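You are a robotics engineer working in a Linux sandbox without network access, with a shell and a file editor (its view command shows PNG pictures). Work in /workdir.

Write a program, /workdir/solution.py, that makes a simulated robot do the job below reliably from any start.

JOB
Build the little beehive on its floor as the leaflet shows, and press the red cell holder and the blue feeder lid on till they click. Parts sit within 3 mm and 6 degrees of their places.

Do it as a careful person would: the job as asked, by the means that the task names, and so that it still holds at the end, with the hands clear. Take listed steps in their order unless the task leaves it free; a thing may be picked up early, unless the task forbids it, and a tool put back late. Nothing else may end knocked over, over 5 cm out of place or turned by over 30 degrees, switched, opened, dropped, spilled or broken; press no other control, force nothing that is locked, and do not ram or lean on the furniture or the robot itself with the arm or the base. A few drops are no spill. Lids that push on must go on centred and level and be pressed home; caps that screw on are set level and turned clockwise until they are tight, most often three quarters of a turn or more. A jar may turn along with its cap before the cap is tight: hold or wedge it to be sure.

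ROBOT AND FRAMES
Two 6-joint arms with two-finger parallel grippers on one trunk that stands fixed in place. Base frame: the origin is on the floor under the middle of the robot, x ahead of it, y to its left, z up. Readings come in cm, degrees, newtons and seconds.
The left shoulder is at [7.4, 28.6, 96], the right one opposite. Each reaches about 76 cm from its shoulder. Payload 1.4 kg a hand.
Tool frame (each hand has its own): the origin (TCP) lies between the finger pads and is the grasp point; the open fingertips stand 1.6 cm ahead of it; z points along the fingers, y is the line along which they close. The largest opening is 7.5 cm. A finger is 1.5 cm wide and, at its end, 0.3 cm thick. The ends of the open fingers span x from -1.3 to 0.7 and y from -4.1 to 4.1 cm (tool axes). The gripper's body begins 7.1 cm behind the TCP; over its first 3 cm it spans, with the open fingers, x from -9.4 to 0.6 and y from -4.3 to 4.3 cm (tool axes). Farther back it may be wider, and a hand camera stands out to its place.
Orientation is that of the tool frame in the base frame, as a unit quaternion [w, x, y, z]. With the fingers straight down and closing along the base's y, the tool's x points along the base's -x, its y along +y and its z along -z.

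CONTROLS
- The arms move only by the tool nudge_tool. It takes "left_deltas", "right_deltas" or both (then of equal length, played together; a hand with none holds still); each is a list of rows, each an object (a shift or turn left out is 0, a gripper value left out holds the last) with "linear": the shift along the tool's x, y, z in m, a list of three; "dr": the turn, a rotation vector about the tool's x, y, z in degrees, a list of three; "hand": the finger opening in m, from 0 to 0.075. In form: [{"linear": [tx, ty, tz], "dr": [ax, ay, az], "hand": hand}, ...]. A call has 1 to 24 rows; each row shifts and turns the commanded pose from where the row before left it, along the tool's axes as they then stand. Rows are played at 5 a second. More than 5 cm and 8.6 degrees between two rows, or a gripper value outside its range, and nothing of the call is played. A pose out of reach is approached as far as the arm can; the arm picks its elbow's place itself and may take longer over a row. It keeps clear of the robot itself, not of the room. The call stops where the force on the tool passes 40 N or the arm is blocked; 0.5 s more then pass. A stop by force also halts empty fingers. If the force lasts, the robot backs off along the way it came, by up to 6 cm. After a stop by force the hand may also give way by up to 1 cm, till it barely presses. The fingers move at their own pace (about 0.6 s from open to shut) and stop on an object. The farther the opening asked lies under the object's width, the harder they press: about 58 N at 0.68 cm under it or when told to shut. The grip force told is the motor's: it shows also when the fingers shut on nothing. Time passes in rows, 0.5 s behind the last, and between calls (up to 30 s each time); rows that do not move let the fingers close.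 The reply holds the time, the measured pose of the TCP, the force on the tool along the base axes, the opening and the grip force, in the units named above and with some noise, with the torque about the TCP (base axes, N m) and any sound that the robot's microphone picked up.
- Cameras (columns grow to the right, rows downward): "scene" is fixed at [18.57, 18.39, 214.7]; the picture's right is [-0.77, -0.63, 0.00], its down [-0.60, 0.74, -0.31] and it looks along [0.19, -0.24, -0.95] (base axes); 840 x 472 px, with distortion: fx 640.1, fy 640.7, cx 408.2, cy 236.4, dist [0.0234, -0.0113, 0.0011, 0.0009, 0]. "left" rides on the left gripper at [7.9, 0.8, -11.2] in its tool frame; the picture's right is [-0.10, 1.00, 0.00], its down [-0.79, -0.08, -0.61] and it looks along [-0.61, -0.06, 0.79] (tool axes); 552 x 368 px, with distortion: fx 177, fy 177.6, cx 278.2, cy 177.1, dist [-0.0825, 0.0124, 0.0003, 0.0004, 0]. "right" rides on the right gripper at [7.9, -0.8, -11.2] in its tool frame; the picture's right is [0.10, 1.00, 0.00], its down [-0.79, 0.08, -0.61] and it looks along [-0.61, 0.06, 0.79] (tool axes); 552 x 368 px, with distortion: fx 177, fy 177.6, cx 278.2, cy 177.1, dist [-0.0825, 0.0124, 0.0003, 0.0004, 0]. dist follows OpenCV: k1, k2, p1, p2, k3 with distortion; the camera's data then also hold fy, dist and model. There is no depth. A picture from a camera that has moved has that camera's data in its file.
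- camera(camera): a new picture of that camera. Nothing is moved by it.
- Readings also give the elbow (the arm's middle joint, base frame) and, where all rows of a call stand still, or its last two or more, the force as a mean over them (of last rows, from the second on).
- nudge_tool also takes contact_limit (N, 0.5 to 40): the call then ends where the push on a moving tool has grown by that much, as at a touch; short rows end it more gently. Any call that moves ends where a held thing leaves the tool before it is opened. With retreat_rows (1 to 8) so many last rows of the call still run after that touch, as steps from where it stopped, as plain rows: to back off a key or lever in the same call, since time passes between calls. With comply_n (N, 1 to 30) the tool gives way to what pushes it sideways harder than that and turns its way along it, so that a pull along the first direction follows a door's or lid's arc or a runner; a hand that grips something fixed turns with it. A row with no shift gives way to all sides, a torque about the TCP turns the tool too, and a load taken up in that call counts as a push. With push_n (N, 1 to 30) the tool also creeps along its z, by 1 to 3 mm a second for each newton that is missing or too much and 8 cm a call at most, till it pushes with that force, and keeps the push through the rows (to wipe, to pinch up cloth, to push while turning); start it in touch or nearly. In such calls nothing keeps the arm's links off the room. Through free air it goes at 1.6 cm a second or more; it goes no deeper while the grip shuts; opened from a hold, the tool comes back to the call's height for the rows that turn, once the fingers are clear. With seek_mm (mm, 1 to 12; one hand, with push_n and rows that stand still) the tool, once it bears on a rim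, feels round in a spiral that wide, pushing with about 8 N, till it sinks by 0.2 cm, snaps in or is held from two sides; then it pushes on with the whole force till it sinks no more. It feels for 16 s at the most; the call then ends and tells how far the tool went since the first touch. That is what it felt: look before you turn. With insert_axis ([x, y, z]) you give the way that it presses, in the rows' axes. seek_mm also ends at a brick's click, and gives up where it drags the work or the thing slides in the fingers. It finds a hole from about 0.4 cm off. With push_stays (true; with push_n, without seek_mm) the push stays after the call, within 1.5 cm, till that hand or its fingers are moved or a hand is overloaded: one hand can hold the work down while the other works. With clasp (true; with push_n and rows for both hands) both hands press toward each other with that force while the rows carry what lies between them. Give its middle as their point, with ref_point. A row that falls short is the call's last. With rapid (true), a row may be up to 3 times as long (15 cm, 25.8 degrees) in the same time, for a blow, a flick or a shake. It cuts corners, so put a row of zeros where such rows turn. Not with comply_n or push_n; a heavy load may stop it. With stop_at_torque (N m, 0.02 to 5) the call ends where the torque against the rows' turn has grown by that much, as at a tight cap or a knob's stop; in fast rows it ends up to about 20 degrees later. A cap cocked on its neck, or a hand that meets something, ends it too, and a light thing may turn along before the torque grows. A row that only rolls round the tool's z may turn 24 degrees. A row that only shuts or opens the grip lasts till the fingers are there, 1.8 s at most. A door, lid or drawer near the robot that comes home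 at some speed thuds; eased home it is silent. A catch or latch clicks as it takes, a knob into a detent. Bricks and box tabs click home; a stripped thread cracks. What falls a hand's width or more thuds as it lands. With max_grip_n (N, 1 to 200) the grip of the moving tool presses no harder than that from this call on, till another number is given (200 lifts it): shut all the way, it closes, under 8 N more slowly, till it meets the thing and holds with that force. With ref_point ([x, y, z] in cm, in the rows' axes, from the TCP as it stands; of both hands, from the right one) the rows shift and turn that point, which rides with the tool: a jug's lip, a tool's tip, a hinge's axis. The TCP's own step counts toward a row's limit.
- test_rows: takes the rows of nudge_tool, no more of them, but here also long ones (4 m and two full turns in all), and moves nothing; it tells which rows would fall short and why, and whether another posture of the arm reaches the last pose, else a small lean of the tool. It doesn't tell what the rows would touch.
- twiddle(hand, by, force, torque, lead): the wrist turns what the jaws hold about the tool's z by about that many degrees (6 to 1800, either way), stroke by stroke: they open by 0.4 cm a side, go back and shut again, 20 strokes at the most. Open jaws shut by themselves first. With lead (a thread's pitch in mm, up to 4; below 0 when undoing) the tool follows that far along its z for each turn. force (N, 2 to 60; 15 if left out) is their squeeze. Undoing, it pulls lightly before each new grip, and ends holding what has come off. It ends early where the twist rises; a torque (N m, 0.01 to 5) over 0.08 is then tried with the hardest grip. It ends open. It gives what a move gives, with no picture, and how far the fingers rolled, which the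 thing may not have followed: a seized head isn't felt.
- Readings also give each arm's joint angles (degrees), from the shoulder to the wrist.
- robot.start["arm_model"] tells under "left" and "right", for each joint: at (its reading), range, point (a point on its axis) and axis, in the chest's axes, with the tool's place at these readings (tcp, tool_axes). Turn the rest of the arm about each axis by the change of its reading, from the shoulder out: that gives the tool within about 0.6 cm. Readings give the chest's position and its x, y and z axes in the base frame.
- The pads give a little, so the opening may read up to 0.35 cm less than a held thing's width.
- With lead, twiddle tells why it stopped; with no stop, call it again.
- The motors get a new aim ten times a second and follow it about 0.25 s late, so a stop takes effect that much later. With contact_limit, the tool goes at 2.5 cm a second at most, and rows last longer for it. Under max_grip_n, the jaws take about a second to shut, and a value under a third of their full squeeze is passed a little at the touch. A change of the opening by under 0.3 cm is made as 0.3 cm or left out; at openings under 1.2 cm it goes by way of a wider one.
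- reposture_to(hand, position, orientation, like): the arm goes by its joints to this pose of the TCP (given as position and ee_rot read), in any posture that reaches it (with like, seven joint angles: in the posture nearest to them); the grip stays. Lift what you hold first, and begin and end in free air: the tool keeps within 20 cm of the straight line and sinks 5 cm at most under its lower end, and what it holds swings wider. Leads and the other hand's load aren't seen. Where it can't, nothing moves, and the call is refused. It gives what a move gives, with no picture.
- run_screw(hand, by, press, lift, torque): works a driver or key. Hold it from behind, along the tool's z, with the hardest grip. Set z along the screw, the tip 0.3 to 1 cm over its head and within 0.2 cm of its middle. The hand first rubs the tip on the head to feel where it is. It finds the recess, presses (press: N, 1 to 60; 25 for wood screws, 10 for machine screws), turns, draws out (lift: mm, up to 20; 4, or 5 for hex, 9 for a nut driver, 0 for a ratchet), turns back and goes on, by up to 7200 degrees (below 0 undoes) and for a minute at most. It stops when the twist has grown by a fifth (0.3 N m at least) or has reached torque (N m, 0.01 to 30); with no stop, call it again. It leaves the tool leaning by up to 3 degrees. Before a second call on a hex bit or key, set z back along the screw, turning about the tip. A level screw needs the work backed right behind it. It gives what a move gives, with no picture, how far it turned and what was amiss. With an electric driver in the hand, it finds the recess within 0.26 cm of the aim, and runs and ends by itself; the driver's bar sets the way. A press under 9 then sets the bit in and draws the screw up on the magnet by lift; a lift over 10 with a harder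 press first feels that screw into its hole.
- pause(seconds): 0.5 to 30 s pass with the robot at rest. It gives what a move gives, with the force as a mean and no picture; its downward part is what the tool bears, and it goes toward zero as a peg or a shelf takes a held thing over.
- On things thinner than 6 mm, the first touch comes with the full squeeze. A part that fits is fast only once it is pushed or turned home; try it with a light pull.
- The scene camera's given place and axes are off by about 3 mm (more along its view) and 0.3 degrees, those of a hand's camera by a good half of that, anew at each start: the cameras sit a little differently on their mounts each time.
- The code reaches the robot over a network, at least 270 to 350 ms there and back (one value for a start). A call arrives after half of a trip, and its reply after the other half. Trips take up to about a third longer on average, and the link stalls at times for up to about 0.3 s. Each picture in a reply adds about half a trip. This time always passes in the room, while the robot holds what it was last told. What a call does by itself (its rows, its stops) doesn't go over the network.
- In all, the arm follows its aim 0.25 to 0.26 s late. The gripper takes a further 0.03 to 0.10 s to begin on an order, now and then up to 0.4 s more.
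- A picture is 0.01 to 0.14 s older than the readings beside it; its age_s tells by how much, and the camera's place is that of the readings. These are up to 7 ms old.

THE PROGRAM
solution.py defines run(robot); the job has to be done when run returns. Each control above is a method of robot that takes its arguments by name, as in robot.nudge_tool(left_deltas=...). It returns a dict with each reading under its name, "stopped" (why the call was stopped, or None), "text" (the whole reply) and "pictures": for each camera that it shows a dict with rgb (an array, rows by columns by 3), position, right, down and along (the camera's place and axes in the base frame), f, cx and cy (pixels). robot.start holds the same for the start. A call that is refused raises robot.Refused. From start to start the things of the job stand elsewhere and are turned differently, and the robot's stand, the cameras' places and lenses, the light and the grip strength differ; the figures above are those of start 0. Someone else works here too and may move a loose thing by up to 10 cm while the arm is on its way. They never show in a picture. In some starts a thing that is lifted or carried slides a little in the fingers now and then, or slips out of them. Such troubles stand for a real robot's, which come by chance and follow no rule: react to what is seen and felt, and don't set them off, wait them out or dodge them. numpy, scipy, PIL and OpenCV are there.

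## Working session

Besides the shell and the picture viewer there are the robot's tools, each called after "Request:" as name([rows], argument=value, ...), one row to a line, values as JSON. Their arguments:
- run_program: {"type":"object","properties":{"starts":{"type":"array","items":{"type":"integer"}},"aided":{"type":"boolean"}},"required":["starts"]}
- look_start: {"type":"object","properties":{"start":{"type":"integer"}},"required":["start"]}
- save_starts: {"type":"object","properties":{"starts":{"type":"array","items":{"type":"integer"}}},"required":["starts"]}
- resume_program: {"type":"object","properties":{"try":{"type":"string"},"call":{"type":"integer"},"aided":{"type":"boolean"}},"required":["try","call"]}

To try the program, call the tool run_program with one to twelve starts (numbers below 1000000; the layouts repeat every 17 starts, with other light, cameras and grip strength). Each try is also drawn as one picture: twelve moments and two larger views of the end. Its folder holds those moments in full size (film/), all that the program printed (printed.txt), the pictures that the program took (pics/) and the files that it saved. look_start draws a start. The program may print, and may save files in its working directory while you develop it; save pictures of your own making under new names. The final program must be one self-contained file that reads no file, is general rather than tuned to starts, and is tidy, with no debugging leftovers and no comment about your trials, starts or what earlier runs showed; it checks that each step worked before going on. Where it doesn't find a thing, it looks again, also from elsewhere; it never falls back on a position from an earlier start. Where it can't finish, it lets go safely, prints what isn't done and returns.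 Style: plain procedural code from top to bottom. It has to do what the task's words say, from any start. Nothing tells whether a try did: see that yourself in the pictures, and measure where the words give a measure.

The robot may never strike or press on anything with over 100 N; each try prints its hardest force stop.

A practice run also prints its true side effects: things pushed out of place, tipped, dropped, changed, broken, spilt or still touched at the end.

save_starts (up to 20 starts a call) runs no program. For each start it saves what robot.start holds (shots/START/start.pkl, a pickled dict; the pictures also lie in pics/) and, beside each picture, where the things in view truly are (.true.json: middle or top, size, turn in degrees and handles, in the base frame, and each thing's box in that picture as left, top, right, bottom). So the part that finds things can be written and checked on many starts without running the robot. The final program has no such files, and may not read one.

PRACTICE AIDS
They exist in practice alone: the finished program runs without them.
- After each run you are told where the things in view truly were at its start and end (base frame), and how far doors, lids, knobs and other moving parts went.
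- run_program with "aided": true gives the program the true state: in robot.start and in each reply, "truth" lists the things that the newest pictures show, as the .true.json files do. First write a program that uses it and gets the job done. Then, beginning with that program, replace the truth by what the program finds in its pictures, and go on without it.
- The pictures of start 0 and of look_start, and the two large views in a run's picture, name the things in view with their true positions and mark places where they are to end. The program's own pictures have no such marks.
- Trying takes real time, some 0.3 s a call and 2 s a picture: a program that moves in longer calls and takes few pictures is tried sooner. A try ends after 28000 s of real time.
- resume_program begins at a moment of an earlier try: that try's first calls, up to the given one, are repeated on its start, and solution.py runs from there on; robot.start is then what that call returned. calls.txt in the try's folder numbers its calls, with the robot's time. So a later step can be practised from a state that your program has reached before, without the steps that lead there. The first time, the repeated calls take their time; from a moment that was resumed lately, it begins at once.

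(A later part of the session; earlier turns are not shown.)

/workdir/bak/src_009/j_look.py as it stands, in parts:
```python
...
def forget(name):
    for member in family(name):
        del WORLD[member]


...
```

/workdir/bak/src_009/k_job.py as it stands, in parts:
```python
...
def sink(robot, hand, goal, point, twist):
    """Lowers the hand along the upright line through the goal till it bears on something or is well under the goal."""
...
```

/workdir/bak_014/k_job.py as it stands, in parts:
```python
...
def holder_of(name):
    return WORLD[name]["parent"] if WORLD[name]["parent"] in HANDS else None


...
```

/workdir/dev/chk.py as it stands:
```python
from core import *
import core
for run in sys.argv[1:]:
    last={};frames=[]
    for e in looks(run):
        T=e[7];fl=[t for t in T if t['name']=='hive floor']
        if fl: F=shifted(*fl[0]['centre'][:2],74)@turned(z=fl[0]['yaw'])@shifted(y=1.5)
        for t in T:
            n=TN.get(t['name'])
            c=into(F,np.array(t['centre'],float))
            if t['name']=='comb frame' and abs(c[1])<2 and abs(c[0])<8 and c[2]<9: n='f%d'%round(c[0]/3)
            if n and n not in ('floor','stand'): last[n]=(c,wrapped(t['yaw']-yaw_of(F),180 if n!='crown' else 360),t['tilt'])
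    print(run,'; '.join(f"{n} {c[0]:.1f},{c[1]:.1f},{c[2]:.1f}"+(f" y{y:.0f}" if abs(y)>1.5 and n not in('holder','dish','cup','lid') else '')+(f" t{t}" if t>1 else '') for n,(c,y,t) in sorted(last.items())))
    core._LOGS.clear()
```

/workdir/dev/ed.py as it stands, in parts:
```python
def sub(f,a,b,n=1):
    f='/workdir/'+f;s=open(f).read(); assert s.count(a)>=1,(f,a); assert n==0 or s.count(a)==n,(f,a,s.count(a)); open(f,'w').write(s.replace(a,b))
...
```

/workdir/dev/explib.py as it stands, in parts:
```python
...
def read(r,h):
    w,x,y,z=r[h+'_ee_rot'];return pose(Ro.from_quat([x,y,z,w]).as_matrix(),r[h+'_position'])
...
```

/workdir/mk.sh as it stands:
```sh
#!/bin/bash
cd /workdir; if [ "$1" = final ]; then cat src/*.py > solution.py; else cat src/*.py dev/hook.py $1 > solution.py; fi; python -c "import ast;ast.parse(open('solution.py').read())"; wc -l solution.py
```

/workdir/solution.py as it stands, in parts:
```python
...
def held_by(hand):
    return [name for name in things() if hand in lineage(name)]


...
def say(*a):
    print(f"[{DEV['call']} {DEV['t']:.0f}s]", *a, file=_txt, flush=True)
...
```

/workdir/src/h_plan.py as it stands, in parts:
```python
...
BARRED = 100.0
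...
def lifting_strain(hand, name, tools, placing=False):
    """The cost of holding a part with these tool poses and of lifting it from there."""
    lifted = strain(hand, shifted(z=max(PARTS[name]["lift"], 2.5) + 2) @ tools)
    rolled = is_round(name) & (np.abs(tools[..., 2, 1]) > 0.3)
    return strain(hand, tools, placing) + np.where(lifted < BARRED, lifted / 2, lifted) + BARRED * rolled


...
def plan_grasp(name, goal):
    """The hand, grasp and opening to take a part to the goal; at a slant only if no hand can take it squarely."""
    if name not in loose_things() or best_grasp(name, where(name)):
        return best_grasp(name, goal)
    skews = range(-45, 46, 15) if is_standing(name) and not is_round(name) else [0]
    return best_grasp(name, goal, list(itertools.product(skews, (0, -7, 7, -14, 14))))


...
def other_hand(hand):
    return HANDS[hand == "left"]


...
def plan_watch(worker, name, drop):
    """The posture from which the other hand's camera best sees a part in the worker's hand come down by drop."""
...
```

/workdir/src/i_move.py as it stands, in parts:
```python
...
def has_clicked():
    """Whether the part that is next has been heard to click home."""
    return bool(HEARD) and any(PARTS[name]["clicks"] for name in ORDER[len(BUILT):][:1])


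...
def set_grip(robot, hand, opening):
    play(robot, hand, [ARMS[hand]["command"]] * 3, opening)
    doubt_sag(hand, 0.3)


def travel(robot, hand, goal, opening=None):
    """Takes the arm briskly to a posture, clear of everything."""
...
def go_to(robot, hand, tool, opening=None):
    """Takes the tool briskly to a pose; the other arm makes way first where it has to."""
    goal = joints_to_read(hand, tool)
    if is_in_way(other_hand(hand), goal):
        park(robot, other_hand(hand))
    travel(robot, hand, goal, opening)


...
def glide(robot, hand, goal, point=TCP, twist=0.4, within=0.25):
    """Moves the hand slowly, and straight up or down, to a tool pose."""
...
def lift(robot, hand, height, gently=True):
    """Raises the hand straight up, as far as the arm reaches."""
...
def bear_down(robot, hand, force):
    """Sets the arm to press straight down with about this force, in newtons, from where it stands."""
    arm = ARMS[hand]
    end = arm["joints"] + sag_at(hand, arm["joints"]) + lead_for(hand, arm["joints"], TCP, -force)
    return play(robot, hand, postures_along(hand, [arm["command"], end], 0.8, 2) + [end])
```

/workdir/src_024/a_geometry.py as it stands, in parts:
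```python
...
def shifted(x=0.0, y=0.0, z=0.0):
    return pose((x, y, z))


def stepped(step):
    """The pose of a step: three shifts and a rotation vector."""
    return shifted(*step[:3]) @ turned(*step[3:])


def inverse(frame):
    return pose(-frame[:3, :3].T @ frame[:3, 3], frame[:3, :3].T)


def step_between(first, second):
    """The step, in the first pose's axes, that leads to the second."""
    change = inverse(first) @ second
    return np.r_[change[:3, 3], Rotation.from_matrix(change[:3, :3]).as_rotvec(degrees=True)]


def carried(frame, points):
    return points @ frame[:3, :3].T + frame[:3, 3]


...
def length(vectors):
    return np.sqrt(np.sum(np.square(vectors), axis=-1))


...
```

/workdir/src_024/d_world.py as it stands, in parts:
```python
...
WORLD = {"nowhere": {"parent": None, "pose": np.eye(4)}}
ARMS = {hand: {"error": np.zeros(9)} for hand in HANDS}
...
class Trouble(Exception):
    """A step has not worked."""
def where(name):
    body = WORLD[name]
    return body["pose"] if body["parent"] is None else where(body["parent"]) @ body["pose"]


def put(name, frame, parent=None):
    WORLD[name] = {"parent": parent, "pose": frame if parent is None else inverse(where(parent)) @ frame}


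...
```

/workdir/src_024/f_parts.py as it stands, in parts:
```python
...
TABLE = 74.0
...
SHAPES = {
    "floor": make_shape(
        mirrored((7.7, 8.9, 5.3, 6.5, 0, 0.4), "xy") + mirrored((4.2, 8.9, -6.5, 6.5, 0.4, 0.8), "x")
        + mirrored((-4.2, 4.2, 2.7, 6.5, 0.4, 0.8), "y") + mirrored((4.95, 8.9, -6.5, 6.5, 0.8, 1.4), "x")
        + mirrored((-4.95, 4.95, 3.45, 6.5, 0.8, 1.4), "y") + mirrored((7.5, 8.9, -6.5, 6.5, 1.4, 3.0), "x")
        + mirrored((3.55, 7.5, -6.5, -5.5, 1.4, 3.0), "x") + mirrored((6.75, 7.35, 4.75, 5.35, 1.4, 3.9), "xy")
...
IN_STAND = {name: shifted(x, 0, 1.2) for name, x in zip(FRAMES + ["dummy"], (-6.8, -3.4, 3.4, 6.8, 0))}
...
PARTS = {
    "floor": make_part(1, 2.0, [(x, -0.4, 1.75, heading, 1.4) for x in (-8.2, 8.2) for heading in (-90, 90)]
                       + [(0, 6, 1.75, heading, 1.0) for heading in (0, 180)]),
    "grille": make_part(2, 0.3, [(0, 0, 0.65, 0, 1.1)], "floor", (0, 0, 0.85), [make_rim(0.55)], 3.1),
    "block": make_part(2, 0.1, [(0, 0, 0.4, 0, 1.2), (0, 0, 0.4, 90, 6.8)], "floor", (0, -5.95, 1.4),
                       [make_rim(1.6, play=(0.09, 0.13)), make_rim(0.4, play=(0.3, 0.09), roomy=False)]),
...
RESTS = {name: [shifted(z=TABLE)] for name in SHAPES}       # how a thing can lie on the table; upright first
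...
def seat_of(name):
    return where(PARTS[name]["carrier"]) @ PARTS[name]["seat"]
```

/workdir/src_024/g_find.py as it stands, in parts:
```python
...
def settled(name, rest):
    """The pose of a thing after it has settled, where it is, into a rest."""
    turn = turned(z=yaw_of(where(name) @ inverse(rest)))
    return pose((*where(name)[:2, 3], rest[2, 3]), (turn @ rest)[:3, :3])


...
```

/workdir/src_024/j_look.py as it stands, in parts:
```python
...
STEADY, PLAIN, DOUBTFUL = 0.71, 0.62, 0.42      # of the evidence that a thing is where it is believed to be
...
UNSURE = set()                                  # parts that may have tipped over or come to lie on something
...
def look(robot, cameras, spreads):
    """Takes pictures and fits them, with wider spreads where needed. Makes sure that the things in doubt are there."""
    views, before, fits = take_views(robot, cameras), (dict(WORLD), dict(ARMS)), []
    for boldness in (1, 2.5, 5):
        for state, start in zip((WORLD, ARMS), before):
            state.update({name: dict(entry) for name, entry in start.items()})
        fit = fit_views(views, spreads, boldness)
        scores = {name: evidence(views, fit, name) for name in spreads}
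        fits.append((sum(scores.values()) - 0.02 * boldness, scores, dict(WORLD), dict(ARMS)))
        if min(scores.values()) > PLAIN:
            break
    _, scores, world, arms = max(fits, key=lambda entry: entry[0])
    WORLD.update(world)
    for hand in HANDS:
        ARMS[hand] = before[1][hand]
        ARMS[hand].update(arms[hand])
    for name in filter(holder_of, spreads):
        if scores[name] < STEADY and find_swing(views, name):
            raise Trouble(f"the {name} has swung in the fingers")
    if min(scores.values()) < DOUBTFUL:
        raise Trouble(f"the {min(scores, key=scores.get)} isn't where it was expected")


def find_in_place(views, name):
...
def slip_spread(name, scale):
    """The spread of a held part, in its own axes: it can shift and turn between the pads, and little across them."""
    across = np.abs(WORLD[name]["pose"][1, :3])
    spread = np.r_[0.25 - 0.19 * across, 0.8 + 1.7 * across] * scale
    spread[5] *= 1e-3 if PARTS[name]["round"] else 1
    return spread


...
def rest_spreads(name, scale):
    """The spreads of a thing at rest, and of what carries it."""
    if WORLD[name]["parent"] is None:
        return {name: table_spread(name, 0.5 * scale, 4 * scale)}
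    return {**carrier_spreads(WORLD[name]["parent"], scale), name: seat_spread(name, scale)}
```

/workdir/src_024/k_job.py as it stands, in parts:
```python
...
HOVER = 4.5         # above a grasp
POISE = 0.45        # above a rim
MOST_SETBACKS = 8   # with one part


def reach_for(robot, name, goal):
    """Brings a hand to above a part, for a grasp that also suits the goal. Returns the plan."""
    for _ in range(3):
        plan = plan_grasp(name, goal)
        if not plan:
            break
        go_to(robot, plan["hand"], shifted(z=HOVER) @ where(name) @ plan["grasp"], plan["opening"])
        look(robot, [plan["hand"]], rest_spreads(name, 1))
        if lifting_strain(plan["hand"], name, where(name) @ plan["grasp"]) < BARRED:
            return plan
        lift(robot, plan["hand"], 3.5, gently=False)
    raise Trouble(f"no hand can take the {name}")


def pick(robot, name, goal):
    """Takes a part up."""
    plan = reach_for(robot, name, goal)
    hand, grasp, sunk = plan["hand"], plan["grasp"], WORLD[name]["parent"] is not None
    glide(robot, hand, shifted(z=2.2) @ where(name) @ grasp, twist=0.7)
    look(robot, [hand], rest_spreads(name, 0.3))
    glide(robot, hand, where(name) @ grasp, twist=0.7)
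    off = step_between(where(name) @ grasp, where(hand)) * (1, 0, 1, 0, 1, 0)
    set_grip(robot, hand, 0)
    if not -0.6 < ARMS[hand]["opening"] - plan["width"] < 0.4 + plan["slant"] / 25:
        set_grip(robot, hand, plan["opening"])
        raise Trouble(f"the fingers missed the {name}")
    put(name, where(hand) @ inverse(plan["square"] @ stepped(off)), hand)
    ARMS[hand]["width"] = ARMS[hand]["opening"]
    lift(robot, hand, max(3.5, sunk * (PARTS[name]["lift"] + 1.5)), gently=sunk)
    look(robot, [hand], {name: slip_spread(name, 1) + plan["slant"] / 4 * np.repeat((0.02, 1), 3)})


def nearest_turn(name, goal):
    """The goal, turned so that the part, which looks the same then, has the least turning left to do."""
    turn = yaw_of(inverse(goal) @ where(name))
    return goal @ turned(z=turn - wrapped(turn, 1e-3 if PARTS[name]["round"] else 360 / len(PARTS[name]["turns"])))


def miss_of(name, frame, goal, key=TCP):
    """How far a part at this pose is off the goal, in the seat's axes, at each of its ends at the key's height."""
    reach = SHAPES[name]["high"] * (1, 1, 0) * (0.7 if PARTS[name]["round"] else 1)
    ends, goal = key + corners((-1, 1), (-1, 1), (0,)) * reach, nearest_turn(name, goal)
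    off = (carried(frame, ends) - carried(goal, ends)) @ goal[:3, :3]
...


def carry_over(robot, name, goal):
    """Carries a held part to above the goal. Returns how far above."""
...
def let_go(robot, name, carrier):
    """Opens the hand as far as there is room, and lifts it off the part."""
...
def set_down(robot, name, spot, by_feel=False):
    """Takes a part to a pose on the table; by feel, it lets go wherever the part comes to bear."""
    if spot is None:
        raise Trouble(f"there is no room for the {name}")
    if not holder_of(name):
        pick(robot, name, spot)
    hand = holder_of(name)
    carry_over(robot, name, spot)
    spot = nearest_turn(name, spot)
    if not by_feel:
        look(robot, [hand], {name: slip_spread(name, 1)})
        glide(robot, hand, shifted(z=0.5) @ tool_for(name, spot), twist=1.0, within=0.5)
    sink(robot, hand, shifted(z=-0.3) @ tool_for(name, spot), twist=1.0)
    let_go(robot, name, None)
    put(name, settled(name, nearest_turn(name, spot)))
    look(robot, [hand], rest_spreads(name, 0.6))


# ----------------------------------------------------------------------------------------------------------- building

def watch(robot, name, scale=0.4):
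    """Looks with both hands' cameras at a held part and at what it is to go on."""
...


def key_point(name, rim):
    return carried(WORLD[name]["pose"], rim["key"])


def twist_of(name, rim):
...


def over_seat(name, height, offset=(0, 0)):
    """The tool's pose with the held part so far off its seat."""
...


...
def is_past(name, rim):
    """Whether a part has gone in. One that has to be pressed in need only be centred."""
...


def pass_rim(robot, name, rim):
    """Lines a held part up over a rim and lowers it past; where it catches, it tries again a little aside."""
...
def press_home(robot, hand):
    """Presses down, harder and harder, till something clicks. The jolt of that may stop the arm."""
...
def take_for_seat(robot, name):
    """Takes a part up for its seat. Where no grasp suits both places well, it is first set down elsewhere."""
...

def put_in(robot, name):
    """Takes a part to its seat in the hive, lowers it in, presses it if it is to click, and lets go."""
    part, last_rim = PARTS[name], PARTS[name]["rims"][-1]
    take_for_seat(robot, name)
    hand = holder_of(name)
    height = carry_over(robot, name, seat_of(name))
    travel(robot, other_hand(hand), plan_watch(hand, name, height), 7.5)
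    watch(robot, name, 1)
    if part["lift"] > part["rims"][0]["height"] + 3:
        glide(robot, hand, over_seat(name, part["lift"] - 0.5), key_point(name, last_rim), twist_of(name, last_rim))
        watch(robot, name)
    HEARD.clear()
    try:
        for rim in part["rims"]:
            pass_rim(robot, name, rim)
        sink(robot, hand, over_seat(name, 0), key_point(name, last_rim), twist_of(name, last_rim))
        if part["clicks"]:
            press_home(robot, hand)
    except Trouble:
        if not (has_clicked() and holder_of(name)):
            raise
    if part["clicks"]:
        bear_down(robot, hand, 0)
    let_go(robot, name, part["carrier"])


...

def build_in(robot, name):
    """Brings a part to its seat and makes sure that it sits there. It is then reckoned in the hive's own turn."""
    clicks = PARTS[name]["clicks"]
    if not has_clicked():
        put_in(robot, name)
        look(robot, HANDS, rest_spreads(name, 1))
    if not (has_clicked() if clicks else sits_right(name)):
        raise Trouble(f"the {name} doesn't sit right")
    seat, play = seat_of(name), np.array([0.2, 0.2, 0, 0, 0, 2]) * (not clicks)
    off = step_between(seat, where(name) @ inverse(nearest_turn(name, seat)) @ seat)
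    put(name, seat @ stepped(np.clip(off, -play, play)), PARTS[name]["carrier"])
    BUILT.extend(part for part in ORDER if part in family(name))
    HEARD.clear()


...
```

```bash
cd /workdir && python - <<'E'
import sys;sys.path.insert(0,'dev')
from ed import *
s=open('src/k_job.py').read()
a=s.index('def reach_for');b=s.index('def nearest_turn')
s=s[:a]+'''def reach_for(robot, name, goal):
    """Brings a hand to above a part, for a grasp that also suits the goal. Returns the plan."""
    for _ in range(3):
        plan = plan_grasp(name, goal)
        if not plan:
            break
        go_to(robot, plan["hand"], shifted(z=HOVER) @ where(name) @ plan["grasp"], plan["opening"])
        try:
            look(robot, [plan["hand"]], rest_spreads(name, 1))
        except Trouble:
            if WORLD[name]["parent"] in PARTS:      # it has come off its seat
                forget(name)
            raise
        if lifting_strain(plan["hand"], name, where(name) @ plan["grasp"]) < BARRED:
            return plan
        lift(robot, plan["hand"], 3.5, gently=False)
    raise Trouble(f"no hand can take the {name}")


def take_hold(robot, name, goal):
    """Shuts a hand on a part. Returns the plan of the grasp."""
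    plan = reach_for(robot, name, goal)
    hand, grasp = plan["hand"], plan["grasp"]
    glide(robot, hand, shifted(z=2.2) @ where(name) @ grasp, twist=0.7)
    look(robot, [hand], rest_spreads(name, 0.3))
    glide(robot, hand, where(name) @ grasp, twist=0.7)
    off = step_between(where(name) @ grasp, where(hand)) * (1, 0, 1, 0, 1, 0)
    set_grip(robot, hand, 0)
    if not -0.6 < ARMS[hand]["opening"] - plan["width"] < 0.4 + plan["slant"] / 25:
        set_grip(robot, hand, plan["opening"])
        UNSURE.add(name)
        raise Trouble(f"the fingers missed the {name}")
    put(name, where(hand) @ inverse(plan["square"] @ stepped(off)), hand)
    ARMS[hand]["width"] = ARMS[hand]["opening"]
    return plan


def pick(robot, name, goal):
    """Takes a part up."""
    sunk = WORLD[name]["parent"] is not None
    plan = take_hold(robot, name, goal)
    lift(robot, plan["hand"], max(3.5, sunk * (PARTS[name]["lift"] + 1.5)), gently=sunk)
    look(robot, [plan["hand"]], {name: slip_spread(name, 1) + plan["slant"] / 4 * np.repeat((0.02, 1), 3)})


'''+s[b:]
open('src/k_job.py','w').write(s)
sub('src/k_job.py','''twist=1.0)
    let_go(robot, name, None)
    put(name, settled(name, nearest_turn(name, spot)))
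    look(robot, [hand], rest_spreads(name, 0.6))
''','''twist=1.0)
    if not by_feel and carried(where(name), SHAPES[name]["points"])[:, 2].min() > TABLE + 0.6:
        raise Trouble(f"the {name} won't come down to the table")
    let_go(robot, name, None)
    put(name, settled(name, nearest_turn(name, spot)))
    if look(robot, [hand], rest_spreads(name, 0.6)) < STEADY and len(RESTS[name]) > 1:
        UNSURE.add(name)
        raise Trouble(f"the {name} may have tipped over")
''')
s=open('src/k_job.py').read()
a=s.index('def put_in');b=s.index('def build_in')
s=s[:a]+'''def lower_in(robot, name):
    """Takes a part to its seat in the hive and lowers it in."""
    part, last_rim = PARTS[name], PARTS[name]["rims"][-1]
    take_for_seat(robot, name)
    hand = holder_of(name)
    height = carry_over(robot, name, seat_of(name))
    travel(robot, other_hand(hand), plan_watch(hand, name, height), 7.5)
    watch(robot, name, 1)
    if part["lift"] > part["rims"][0]["height"] + 3:
        glide(robot, hand, over_seat(name, part["lift"] - 0.5), key_point(name, last_rim), twist_of(name, last_rim))
        watch(robot, name)
    for rim in part["rims"]:
        pass_rim(robot, name, rim)
    sink(robot, hand, over_seat(name, 0), key_point(name, last_rim), twist_of(name, last_rim))


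def put_in(robot, name):
    """Brings a part to its seat, presses it if it is to click, and lets go. One that has been pressed in vain may be
    stuck fast, so it is only taken hold of anew."""
    part = PARTS[name]
    try:
        if part["clicks"] and WORLD[name]["parent"] == part["carrier"] and is_past(name, part["rims"][-1]):
            take_hold(robot, name, seat_of(name))
        else:
            lower_in(robot, name)
        if part["clicks"]:
            press_home(robot, holder_of(name))
    except Trouble:
        if not (has_clicked() and holder_of(name)):
            raise
    if part["clicks"]:
        bear_down(robot, holder_of(name), 0)
    let_go(robot, name, part["carrier"])


def sits_right(name):
    """Whether a part is down on its seat. A frame is hard to see in the box, but is either down or well off."""
    rim, leeway = PARTS[name]["rims"][-1], 2 if name in IN_STAND else 1
    off = miss_of(name, where(name), seat_of(name), rim["key"]) / leeway
    centred = length(off.mean(axis=0)[:2]) < 0.35 and length(off[:, :2]).max() < 0.65
    return centred and off[:, 2].max() < max(0.3, rim["height"] / 3)


'''+s[b:]
open('src/k_job.py','w').write(s)
sub('src/k_job.py','MOST_SETBACKS = 8   # with one part','MOST_SETBACKS = 10  # with one part')
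sub('src/j_look.py','''    """Takes pictures and fits them, with wider spreads where needed. Makes sure that the things in doubt are there."""''','''    """Takes pictures and fits them, with wider spreads where needed. Makes sure that the things in doubt are there, and
    returns the least evidence of that."""''')
sub('src/j_look.py','''        raise Trouble(f"the {min(scores, key=scores.get)} isn't where it was expected")
''','''        raise Trouble(f"the {min(scores, key=scores.get)} isn't where it was expected")
    return min(scores.values())
''')
E
grep -n "HEARD" src/*.py
```

```text
src/i_move.py:17:HEARD = []
src/i_move.py:21:    HEARD.extend(sound for sound in ("click", "snap") if sound in reply["text"])
src/i_move.py:29:    return bool(HEARD) and any(PARTS[name]["clicks"] for name in ORDER[len(BUILT):][:1])
src/k_job.py:203:            if not HEARD and where(hand)[2, 3] > lowest:
src/k_job.py:277:    HEARD.clear()
```

```bash
cd /workdir && cat > dev/e13.py <<'E'

DEV['max']=30
_press=press_home
_weak=set()
def press_home(robot,hand):
    n=held_by(hand)[0]
    if n not in _weak:
        _weak.add(n);bear_down(robot,hand,6);say('WEAK press',n);return
    _press(robot,hand)
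E
./mk.sh final && python dev/lint.py; ./mk.sh dev/e13.py && python -c "import ast;ast.parse(open('solution.py').read())" && tail -5 solution.py
```

```text
2319 solution.py
unused top []
long []
2422 solution.py
def press_home(robot,hand):
    n=held_by(hand)[0]
    if n not in _weak:
        _weak.add(n);bear_down(robot,hand,6);say('WEAK press',n);return
    _press(robot,hand)
```

Request:
run_program(starts=[33,49,31,36,38,40,42,43], aided=true)

```text
start 33: the program ran to its end; ended at 1854 s after 925 calls; force stops 0; side effects: none; picture: runs/026_start33/film.png
truly, at the start (base frame, cm): hive floor middle [62.4, -8.9, 75.9], turned 11.0 degrees; floor grille middle [36.8, 0.9, 74.8], turned -89.0 degrees; entrance block middle [45.9, -4.5, 74.8], turned -116.0 degrees; brood box middle [64.8, -30.6, 78.9], turned -83.0 degrees; comb frame middle [42.0, -23.5, 79.0], turned -84.0 degrees; comb frame middle [42.4, -26.8, 79.0], turned -84.0 degrees; comb frame middle [43.1, -33.6, 79.0], turned -84.0 degrees; comb frame middle [43.5, -37.0, 79.0], turned -84.0 degrees; dummy board middle [42.8, -30.2, 79.0], turned -84.0 degrees; crown board middle [40.5, 17.8, 75.2], turned 83.0 degrees; feeder dish middle [38.0, -14.0, 75.5], turned -69.0 degrees; feeder cup middle [32.1, -32.8, 74.9], turned 71.0 degrees; hive roof middle [60.4, 10.8, 77.9], turned 180.0 degrees; queen cell holder middle [47.9, -16.4, 75.0], turned -180.0 degrees; feeder lid middle [44.8, 35.5, 74.9], turned -97.0 degrees; frame stand middle [42.8, -30.2, 78.1], turned -84.0 degrees
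truly, at the end (base frame, cm): hive floor middle [39.9, -6.6, 75.9], turned 90.0 degrees; brood box middle [38.4, -6.5, 81.9], turned 90.0 degrees; hive roof middle [38.4, -6.5, 89.3], turned 89.0 degrees; frame stand middle [43.0, -29.9, 78.1], turned -82.0 degrees; float middle [39.0, 47.0, 75.1], turned -90.0 degrees; bowl hood middle [39.0, 56.5, 77.4], turned -90.0 degrees
Setback: the box slipped out of the fingers
Setback: the fingers missed the holder
Setback: the holder doesn't sit right
Setback: the lid doesn't sit right
built 14 cpu 244

start 49: the program ran to its end; ended at 1805 s after 919 calls; force stops 0; side effects: none; picture: runs/026_start49/film.png
truly, at the start (base frame, cm): hive floor middle [62.7, -12.4, 75.9], turned -178.0 degrees; floor grille middle [42.8, -1.9, 74.8], turned -81.0 degrees; entrance block middle [52.5, 1.0, 74.8], turned -2.0 degrees; brood box middle [62.3, -33.4, 78.9], turned -87.0 degrees; comb frame middle [44.1, -26.6, 79.0], turned -88.0 degrees; comb frame middle [44.2, -30.0, 79.0], turned -88.0 degrees; comb frame middle [44.4, -36.8, 79.0], turned -88.0 degrees; comb frame middle [44.5, -40.2, 79.0], turned -88.0 degrees; dummy board middle [44.3, -33.4, 79.0], turned -88.0 degrees; crown board middle [46.2, 16.8, 75.2], turned -86.0 degrees; feeder dish middle [42.2, -19.6, 75.5], turned -102.0 degrees; feeder cup middle [49.5, -18.6, 74.9], turned -81.0 degrees; hive roof middle [66.7, 15.2, 77.9], turned -102.0 degrees; queen cell holder middle [49.8, -10.5, 75.0], turned -115.0 degrees; feeder lid middle [44.5, 32.0, 74.9], turned 134.0 degrees; frame stand middle [44.3, -33.4, 78.1], turned -88.0 degrees
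truly, at the end (base frame, cm): hive floor middle [45.9, -4.3, 75.9], turned -179.0 degrees; brood box middle [46.0, -5.7, 81.9], turned 1.0 degrees; hive roof middle [46.0, -5.7, 89.3], turned 0.0 degrees; frame stand middle [44.4, -33.4, 78.1], turned -88.0 degrees; float middle [44.0, 42.0, 75.1], turned -90.0 degrees; bowl hood middle [44.0, 51.5, 77.4], turned -90.0 degrees
Setback: the holder doesn't sit right
Setback: the right hand is blocked
Setback: the lid doesn't sit right
Setback: the fingers missed the roof
built 14 cpu 229

start 31: the program ran to its end; ended at 1740 s after 869 calls; force stops 0; side effects: none; picture: runs/026_start31/film.png
truly, at the start (base frame, cm): hive floor middle [53.1, -9.3, 75.9], turned -180.0 degrees; floor grille middle [25.7, 0.5, 74.8], turned -84.0 degrees; entrance block middle [39.3, 0.7, 74.8], turned 152.0 degrees; brood box middle [52.4, -31.1, 78.9], turned 28.0 degrees; comb frame middle [30.9, -22.1, 79.0], turned -86.0 degrees; comb frame middle [31.1, -25.5, 79.0], turned -86.0 degrees; comb frame middle [31.6, -32.3, 79.0], turned -86.0 degrees; comb frame middle [31.9, -35.7, 79.0], turned -86.0 degrees; dummy board middle [31.4, -28.9, 79.0], turned -86.0 degrees; crown board middle [30.9, 20.3, 75.2], turned -92.0 degrees; feeder dish middle [23.3, -13.9, 75.5], turned 148.0 degrees; feeder cup middle [59.1, 4.4, 74.9], turned -111.0 degrees; hive roof middle [51.6, 22.2, 77.9], turned -131.0 degrees; queen cell holder middle [34.4, -12.7, 75.0], turned 15.0 degrees; feeder lid middle [32.8, 35.9, 74.9], turned -10.0 degrees; frame stand middle [31.4, -28.9, 78.1], turned -86.0 degrees
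truly, at the end (base frame, cm): hive floor middle [33.8, -4.6, 75.9], turned -45.0 degrees; entrance block middle [30.6, -7.8, 76.2], turned 134.0 degrees; brood box middle [35.0, -3.6, 81.9], turned 134.0 degrees; hive roof middle [35.0, -3.7, 89.3], turned 134.0 degrees; frame stand middle [31.5, -28.9, 78.1], turned -86.0 degrees; float middle [29.0, 47.0, 75.1], turned -90.0 degrees; bowl hood middle [29.0, 56.5, 77.4], turned -90.0 degrees; cream spout middle [46.4, 49.0, 76.2], turned -90.0 degrees
Setback: the holder doesn't sit right
Setback: the right arm was hindered
Setback: the lid doesn't sit right
built 14 cpu 221

start 36: the program ran to its end; ended at 2177 s after 1050 calls; force stops 0; side effects: none; picture: runs/026_start36/film.png
truly, at the start (base frame, cm): hive floor middle [59.9, -7.8, 75.9], turned 87.0 degrees; floor grille middle [32.3, 0.8, 74.8], turned -18.0 degrees; entrance block middle [41.7, -5.6, 74.8], turned -93.0 degrees; brood box middle [58.4, -31.6, 78.9], turned -167.0 degrees; comb frame middle [39.4, -21.8, 79.0], turned -90.0 degrees; comb frame middle [39.4, -25.2, 79.0], turned -90.0 degrees; comb frame middle [39.4, -32.0, 79.0], turned -90.0 degrees; comb frame middle [39.4, -35.4, 79.0], turned -90.0 degrees; dummy board middle [39.4, -28.6, 79.0], turned -90.0 degrees; crown board middle [36.5, 19.5, 75.2], turned -85.0 degrees; feeder dish middle [30.6, -13.1, 75.5], turned -96.0 degrees; feeder cup middle [46.4, -8.3, 74.9], turned -90.0 degrees; hive roof middle [60.4, 27.7, 77.9], turned 107.0 degrees; queen cell holder middle [47.7, -0.4, 75.0], turned -24.0 degrees; feeder lid middle [34.0, 36.8, 74.9], turned 70.0 degrees; frame stand middle [39.4, -28.6, 78.1], turned -90.0 degrees
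truly, at the end (base frame, cm): hive floor middle [43.9, -3.0, 75.9], turned 120.0 degrees; brood box middle [42.5, -3.7, 81.9], turned -60.0 degrees; hive roof middle [42.5, -3.8, 89.3], turned 120.0 degrees; frame stand middle [37.4, -28.5, 78.1], turned -95.0 degrees; float middle [34.0, 47.0, 75.1], turned -90.0 degrees; bowl hood middle [34.0, 56.5, 77.4], turned -90.0 degrees; cream spout middle [51.4, 49.0, 76.2], turned -90.0 degrees
Setback: the dummy slipped out of the fingers
Setback: the dummy isn't where it was expected
Setback: the dummy isn't where it was expected
Setback: the dummy isn't where it was expected
Setback: the dummy isn't where it was expected
Setback: the dummy isn't where it was expected
Setback: the fingers missed the dummy
Setback: the holder doesn't sit right
Setback: the lid doesn't sit right
built 14 cpu 379

start 38: the program ran to its end; ended at 1884 s after 935 calls; force stops 0; side effects: none; picture: runs/026_start38/film.png
truly, at the start (base frame, cm): hive floor middle [59.6, -13.2, 75.9], turned -85.0 degrees; floor grille middle [32.5, -5.5, 74.8], turned -90.0 degrees; entrance block middle [29.3, -20.3, 74.8], turned -127.0 degrees; brood box middle [56.1, -34.6, 78.9], turned 32.0 degrees; comb frame middle [36.7, -28.5, 79.0], turned -93.0 degrees; comb frame middle [36.5, -31.9, 79.0], turned -93.0 degrees; comb frame middle [36.1, -38.7, 79.0], turned -93.0 degrees; comb frame middle [35.9, -42.1, 79.0], turned -93.0 degrees; dummy board middle [36.3, -35.3, 79.0], turned -93.0 degrees; crown board middle [35.5, 11.5, 75.2], turned -80.0 degrees; feeder dish middle [40.0, -17.5, 75.5], turned -107.0 degrees; feeder cup middle [46.6, 4.2, 74.9], turned 171.0 degrees; hive roof middle [57.8, 16.3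, 77.9], turned -174.0 degrees; queen cell holder middle [42.4, -5.5, 75.0], turned 86.0 degrees; feeder lid middle [37.9, 31.6, 74.9], turned -70.0 degrees; bowl hood middle [34.0, 51.5, 77.4], turned -90.0 degrees
truly, at the end (base frame, cm): hive floor middle [43.1, -11.7, 75.9], turned -75.0 degrees; entrance block middle [38.8, -12.8, 76.2], turned 105.0 degrees; brood box middle [44.5, -11.3, 81.9], turned 105.0 degrees; hive roof middle [44.7, -11.4, 89.3], turned 105.0 degrees; frame stand middle [36.4, -35.3, 78.1], turned -93.0 degrees; float middle [34.0, 42.0, 75.1], turned -90.0 degrees; bowl hood middle [34.0, 51.5, 77.4], turned -90.0 degrees; cream spout middle [51.4, 44.0, 76.2], turned -90.0 degrees; bowl base middle [34.0, 62.5, 78.6], turned -90.0 degrees
Setback: the holder doesn't sit right
Setback: the dish isn't where it was expected
Setback: the lid doesn't sit right
Setback: the left arm was hindered
built 14 cpu 242

start 40: the program ran to its end; ended at 959 s after 426 calls; force stops 0; side effects: none; picture: runs/026_start40/film.png
truly, at the start (base frame, cm): hive floor middle [53.5, -2.5, 75.9], turned 96.0 degrees; floor grille middle [31.0, 0.9, 74.8], turned -94.0 degrees; entrance block middle [39.6, 3.5, 74.8], turned -111.0 degrees; brood box middle [62.0, -28.8, 78.9], turned -88.0 degrees; comb frame middle [36.7, -21.6, 79.0], turned -89.0 degrees; comb frame middle [36.8, -24.9, 79.0], turned -89.0 degrees; comb frame middle [36.9, -31.7, 79.0], turned -89.0 degrees; comb frame middle [37.0, -35.1, 79.0], turned -89.0 degrees; dummy board middle [36.9, -28.3, 79.0], turned -89.0 degrees; crown board middle [33.5, 18.5, 75.2], turned 92.0 degrees; feeder dish middle [30.9, -14.2, 75.5], turned -111.0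 degrees; feeder cup middle [49.6, -33.2, 74.9], turned 85.0 degrees; hive roof middle [59.4, 25.3, 77.9], turned 13.0 degrees; queen cell holder middle [47.3, -15.7, 75.0], turned -96.0 degrees; feeder lid middle [38.6, 38.2, 74.9], turned -12.0 degrees; frame stand middle [36.9, -28.3, 78.1], turned -89.0 degrees
truly, at the end (base frame, cm): hive floor middle [37.8, -3.3, 75.9], turned 0.0 degrees; floor grille middle [37.9, -1.8, 75.6], turned 0.0 degrees; entrance block middle [28.1, -18.9, 74.6], turned 0.0 degrees; brood box middle [62.2, -28.2, 78.9], turned -90.0 degrees; comb frame middle [36.7, -21.6, 79.0], turned -89.0 degrees; comb frame middle [36.8, -24.9, 79.0], turned -89.0 degrees; comb frame middle [36.9, -31.7, 79.0], turned -89.0 degrees; comb frame middle [37.0, -35.1, 79.0], turned -89.0 degrees; dummy board middle [36.9, -28.3, 79.0], turned -89.0 degrees; crown board middle [33.5, 18.5, 75.2], turned 92.0 degrees; feeder dish middle [50.3, -25.9, 75.5], turned 179.0 degrees; feeder cup middle [49.6, -33.2, 74.9], turned 85.0 degrees; hive roof middle [59.4, 25.3, 77.9], turned 13.0 degrees; queen cell holder middle [47.3, -15.7, 75.0], turned -96.0 degrees; feeder lid middle [38.6, 38.2, 74.9], turned -12.0 degrees; frame stand middle [36.9, -28.3, 78.1], turned -89.0 degrees
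Setback: the grille isn't where it was expected
Setback: the block slipped out of the fingers
Setback: the block won't stand
Setback: there is no room for the block
Setback: there is no room for the block
Setback: there is no room for the block
Setback: there is no room for the block
Setback: there is no room for the block
Setback: there is no room for the block
Setback: there is no room for the block
Setback: there is no room for the block
Not done: block, box, frame 1, frame 2, frame 3, frame 4, dummy, crown, holder, dish, cup, lid, roof
built 1 cpu 193

start 42: the program ran to its end; ended at 2066 s after 1014 calls; force stops 0; side effects: none; picture: runs/026_start42/film.png
truly, at the start (base frame, cm): hive floor middle [67.1, -5.8, 75.9], turned -109.0 degrees; floor grille middle [41.5, 0.5, 74.8], turned -83.0 degrees; entrance block middle [51.5, 2.1, 74.8], turned 36.0 degrees; brood box middle [69.7, -29.0, 78.9], turned -97.0 degrees; comb frame middle [43.6, -20.9, 79.0], turned -88.0 degrees; comb frame middle [43.7, -24.3, 79.0], turned -88.0 degrees; comb frame middle [43.9, -31.1, 79.0], turned -88.0 degrees; comb frame middle [44.0, -34.5, 79.0], turned -88.0 degrees; dummy board middle [43.8, -27.7, 79.0], turned -88.0 degrees; crown board middle [47.5, 19.1, 75.2], turned -84.0 degrees; feeder dish middle [42.9, -13.9, 75.5], turned -84.0 degrees; feeder cup middle [55.8, -33.6, 74.9], turned 5.0 degrees; hive roof middle [67.3, 24.0, 77.9], turned -96.0 degrees; queen cell holder middle [52.5, -9.9, 75.0], turned -113.0 degrees; feeder lid middle [44.4, 39.0, 74.9], turned -107.0 degrees; float middle [44.0, 47.0, 75.1], turned -90.0 degrees
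truly, at the end (base frame, cm): hive floor middle [45.1, -3.9, 75.9], turned -90.0 degrees; entrance block middle [40.6, -3.9, 76.2], turned 91.0 degrees; brood box middle [46.6, -4.0, 81.9], turned -90.0 degrees; hive roof middle [46.7, -4.1, 89.3], turned 90.0 degrees; frame stand middle [43.9, -27.7, 78.1], turned -88.0 degrees; float middle [44.0, 47.0, 75.1], turned -90.0 degrees; bowl hood middle [44.0, 56.5, 77.4], turned -90.0 degrees
Setback: the holder doesn't sit right
Setback: the lid doesn't sit right
Setback: the fingers missed the roof
Setback: the fingers missed the roof
Setback: the fingers missed the roof
Setback: the fingers missed the roof
built 14 cpu 258

start 43: the program ran to its end; ended at 1814 s after 889 calls; force stops 0; side effects: none; picture: runs/026_start43/film.png
truly, at the start (base frame, cm): hive floor middle [48.3, -5.9, 75.9], turned -80.0 degrees; floor grille middle [33.7, -0.9, 74.8], turned -87.0 degrees; entrance block middle [64.3, -10.5, 74.8], turned -94.0 degrees; brood box middle [56.3, -27.5, 78.9], turned 2.0 degrees; comb frame middle [38.4, -23.1, 79.0], turned -88.0 degrees; comb frame middle [38.5, -26.5, 79.0], turned -88.0 degrees; comb frame middle [38.7, -33.3, 79.0], turned -88.0 degrees; comb frame middle [38.8, -36.7, 79.0], turned -88.0 degrees; dummy board middle [38.6, -29.9, 79.0], turned -88.0 degrees; crown board middle [36.0, 15.3, 75.2], turned 6.0 degrees; feeder dish middle [29.9, -14.6, 75.5], turned -111.0 degrees; feeder cup middle [49.0, -38.3, 74.9], turned 155.0 degrees; hive roof middle [54.9, 20.6, 77.9], turned -89.0 degrees; queen cell holder middle [28.3, -31.2, 75.0], turned -65.0 degrees; feeder lid middle [37.6, 36.8, 74.9], turned 120.0 degrees; frame stand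 middle [38.6, -29.9, 78.1], turned -88.0 degrees
truly, at the end (base frame, cm): hive floor middle [38.0, -6.4, 75.9], turned 0.0 degrees; entrance block middle [38.1, -10.9, 76.2], turned 180.0 degrees; brood box middle [38.1, -4.9, 81.9], turned 0.0 degrees; hive roof middle [38.2, -4.9, 89.3], turned 0.0 degrees; frame stand middle [38.6, -29.9, 78.1], turned -88.0 degrees; float middle [34.0, 47.0, 75.1], turned -90.0 degrees; bowl hood middle [34.0, 56.5, 77.4], turned -90.0 degrees; cream spout middle [51.4, 49.0, 76.2], turned -90.0 degrees
Setback: the fingers missed the grille
Setback: the holder doesn't sit right
Setback: the lid doesn't sit right
built 14 cpu 230
```

```bash
cd /workdir; (cd dev; python chk.py 026_start33 026_start49 026_start31 026_start36 026_start38 026_start42 026_start43 2>&1 | cut -c1-420); grep "TROUBLE\|thud\|STOPPED\|=== \|find block\|swing" runs/026_start40/trace.txt | cut -c1-160 | head -60
```

```text
026_start33 block -0.1,-5.9,2.2; box 0.1,0.0,7.9; crown 0.0,0.0,13.2; cup -4.2,-0.1,14.0; dish -4.2,-0.0,13.7; dummy 6.1,0.0,8.1; f-1 -3.0,0.1,8.1; f-2 -5.9,0.1,8.1; f0 0.1,0.0,8.1; f1 3.1,0.0,8.1; grille -0.1,-0.1,1.6; holder 4.8,0.0,13.1; lid -4.2,-0.1,15.7; roof 0.1,0.0,15.3
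026_start49 block -0.1,-6.0,2.2; box -0.1,-0.1,7.9; crown -0.2,-0.1,13.2; cup -4.4,-0.1,14.1; dish -4.4,-0.0,13.7; dummy 6.0,-0.0,8.1; f-1 -3.0,-0.1,8.1; f-2 -6.0,-0.1,8.1; f0 0.0,-0.0,8.1; f1 3.0,-0.1,8.1; grille 0.0,0.1,1.6; holder 4.6,-0.2,13.1; lid -4.4,-0.0,15.7; roof -0.1,-0.1,15.3
026_start31 block 0.0,-6.0,2.2; box 0.1,0.1,7.9; crown 0.1,0.1,13.2; cup -4.0,0.3,14.0; dish -4.0,0.1,13.7; dummy 6.2,-0.0,8.1; f-1 -2.8,0.2,8.1; f-2 -5.8,0.1,8.1; f0 0.1,0.1,8.1; f1 3.1,-0.1,8.1; grille 0.1,0.1,1.6; holder 4.9,0.1,13.1; lid -4.0,0.1,15.7; roof 0.2,-0.0,15.3
026_start36 block 0.0,-6.0,2.2; box 0.1,0.1,7.9; crown 0.2,0.1,13.2; cup -3.9,-0.1,14.1; dish -3.9,0.1,13.7; dummy 6.0,-0.0,8.1; f-1 -3.0,-0.0,8.1; f-2 -5.8,0.0,8.1; f0 0.1,0.1,8.1; f1 3.1,0.1,8.1; grille -0.1,-0.1,1.6; holder 5.0,0.1,13.2; lid -3.9,0.1,15.7; roof 0.0,0.1,15.3
026_start38 block -0.1,-5.9,2.2; box -0.0,-0.0,7.9; crown -0.0,-0.0,13.2; cup -4.3,-0.1,14.0; dish -4.4,-0.1,13.7; dummy 5.9,0.2,8.1; f-1 -2.9,0.0,8.1; f-2 -5.9,-0.0,8.1; f0 -0.1,0.2,8.1; f1 2.9,0.2,8.1; grille 0.1,0.0,1.6; holder 4.7,-0.1,13.1; lid -4.4,-0.1,15.7; roof 0.1,0.1,15.3
026_start42 block -0.0,-6.0,2.2; box 0.1,-0.0,7.9; crown 0.2,-0.0,13.2; cup -3.9,0.1,14.0; dish -3.9,0.1,13.7; dummy 6.0,-0.0,8.1; f-1 -3.0,0.0,8.1; f-2 -5.9,0.0,8.1; f0 0.0,0.0,8.1; f1 3.0,-0.0,8.1; grille 0.1,-0.0,1.6; holder 5.0,-0.0,13.1; lid -3.9,0.1,15.7; roof 0.2,0.1,15.3
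026_start43 block 0.1,-6.0,2.2; box 0.1,0.0,7.9; crown 0.2,-0.1,13.2; cup -3.9,-0.1,14.0; dish -3.9,-0.1,13.7; dummy 6.0,0.1,8.1; f-1 -2.9,0.0,8.1; f-2 -5.9,0.0,8.1; f0 0.0,0.1,8.1; f1 3.2,0.1,8.1; grille 0.1,0.0,1.6; holder 5.0,0.0,13.1; lid -3.9,-0.1,15.7; roof 0.2,0.0,15.3
[10 8s] find block 3 0.72 None [39.74  3.46 74.  ] 69 tilt 0
[20 52s] TROUBLE the grille isn't where it was expected
[47 122s] === pick grille None
[60 155s] === set_down grille None
[69 173s] === pick dish None
[81 201s] === set_down dish None
[91 222s] === pick block None
[104 252s] === set_down block None
[114 273s] === pick floor None
[125 300s] === set_down floor None
[136 322s] === pick grille None
[159 366s] === pass_rim grille None
[165 376s] === build_in grille None
[177 400s] === pick block None
[182 415s] STOPPED nudge_tool stopped in row 1 (right hand): the held thing left the tool; the commanded pose is now the measured one
[182 415s] TEXT heard: thud
[183 416s] TROUBLE the block slipped out of the fingers
[192 425s] find block 3 1.10 None [ 26.43 -13.63  74.6 ] -4 tilt 90
[199 448s] find block 2 1.10 None [ 26.4  -13.61  74.6 ] -4 tilt 90
[213 483s] === pick block None
[224 507s] === set_down block None
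[230 518s] find block 2 1.30 None [ 54.07 -12.12  74.6 ] 45 tilt 90
[243 550s] === pick block None
[257 581s] === set_down block None
[263 590s] find block 2 1.31 None [ 52.11 -12.2   74.6 ] -0 tilt 90
[275 620s] === pick block None
[286 644s] === set_down block None
[292 655s] find block 2 0.89 None [ 28.11 -18.17  74.6 ] -1 tilt 90
[292 655s] TROUBLE the block won't stand
[309 693s] find block 2 1.13 None [ 28.12 -18.24  74.6 ] -1 tilt 90
[309 693s] TROUBLE there is no room for the block
[325 729s] find block 2 1.17 None [ 28.12 -18.19  74.6 ] -1 tilt 90
[325 729s] TROUBLE there is no room for the block
[342 766s] find block 2 1.18 None [ 28.11 -18.24  74.6 ] -0 tilt 90
[342 766s] TROUBLE there is no room for the block
[358 803s] find block 2 1.08 None [ 28.1  -18.23  74.6 ] -0 tilt 90
[358 803s] TROUBLE there is no room for the block
[373 837s] find block 2 1.17 None [ 28.13 -18.2   74.6 ] -1 tilt 90
[373 837s] TROUBLE there is no room for the block
[388 870s] find block 2 1.10 None [ 28.13 -18.21  74.6 ] -1 tilt 90
[388 870s] TROUBLE there is no room for the block
[403 905s] find block 2 1.16 None [ 28.1  -18.22  74.6 ] -0 tilt 90
[403 905s] TROUBLE there is no room for the block
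[419 940s] find block 2 1.15 None [ 28.13 -18.14  74.6 ] -1 tilt 90
[419 940s] TROUBLE there is no room for the block
```

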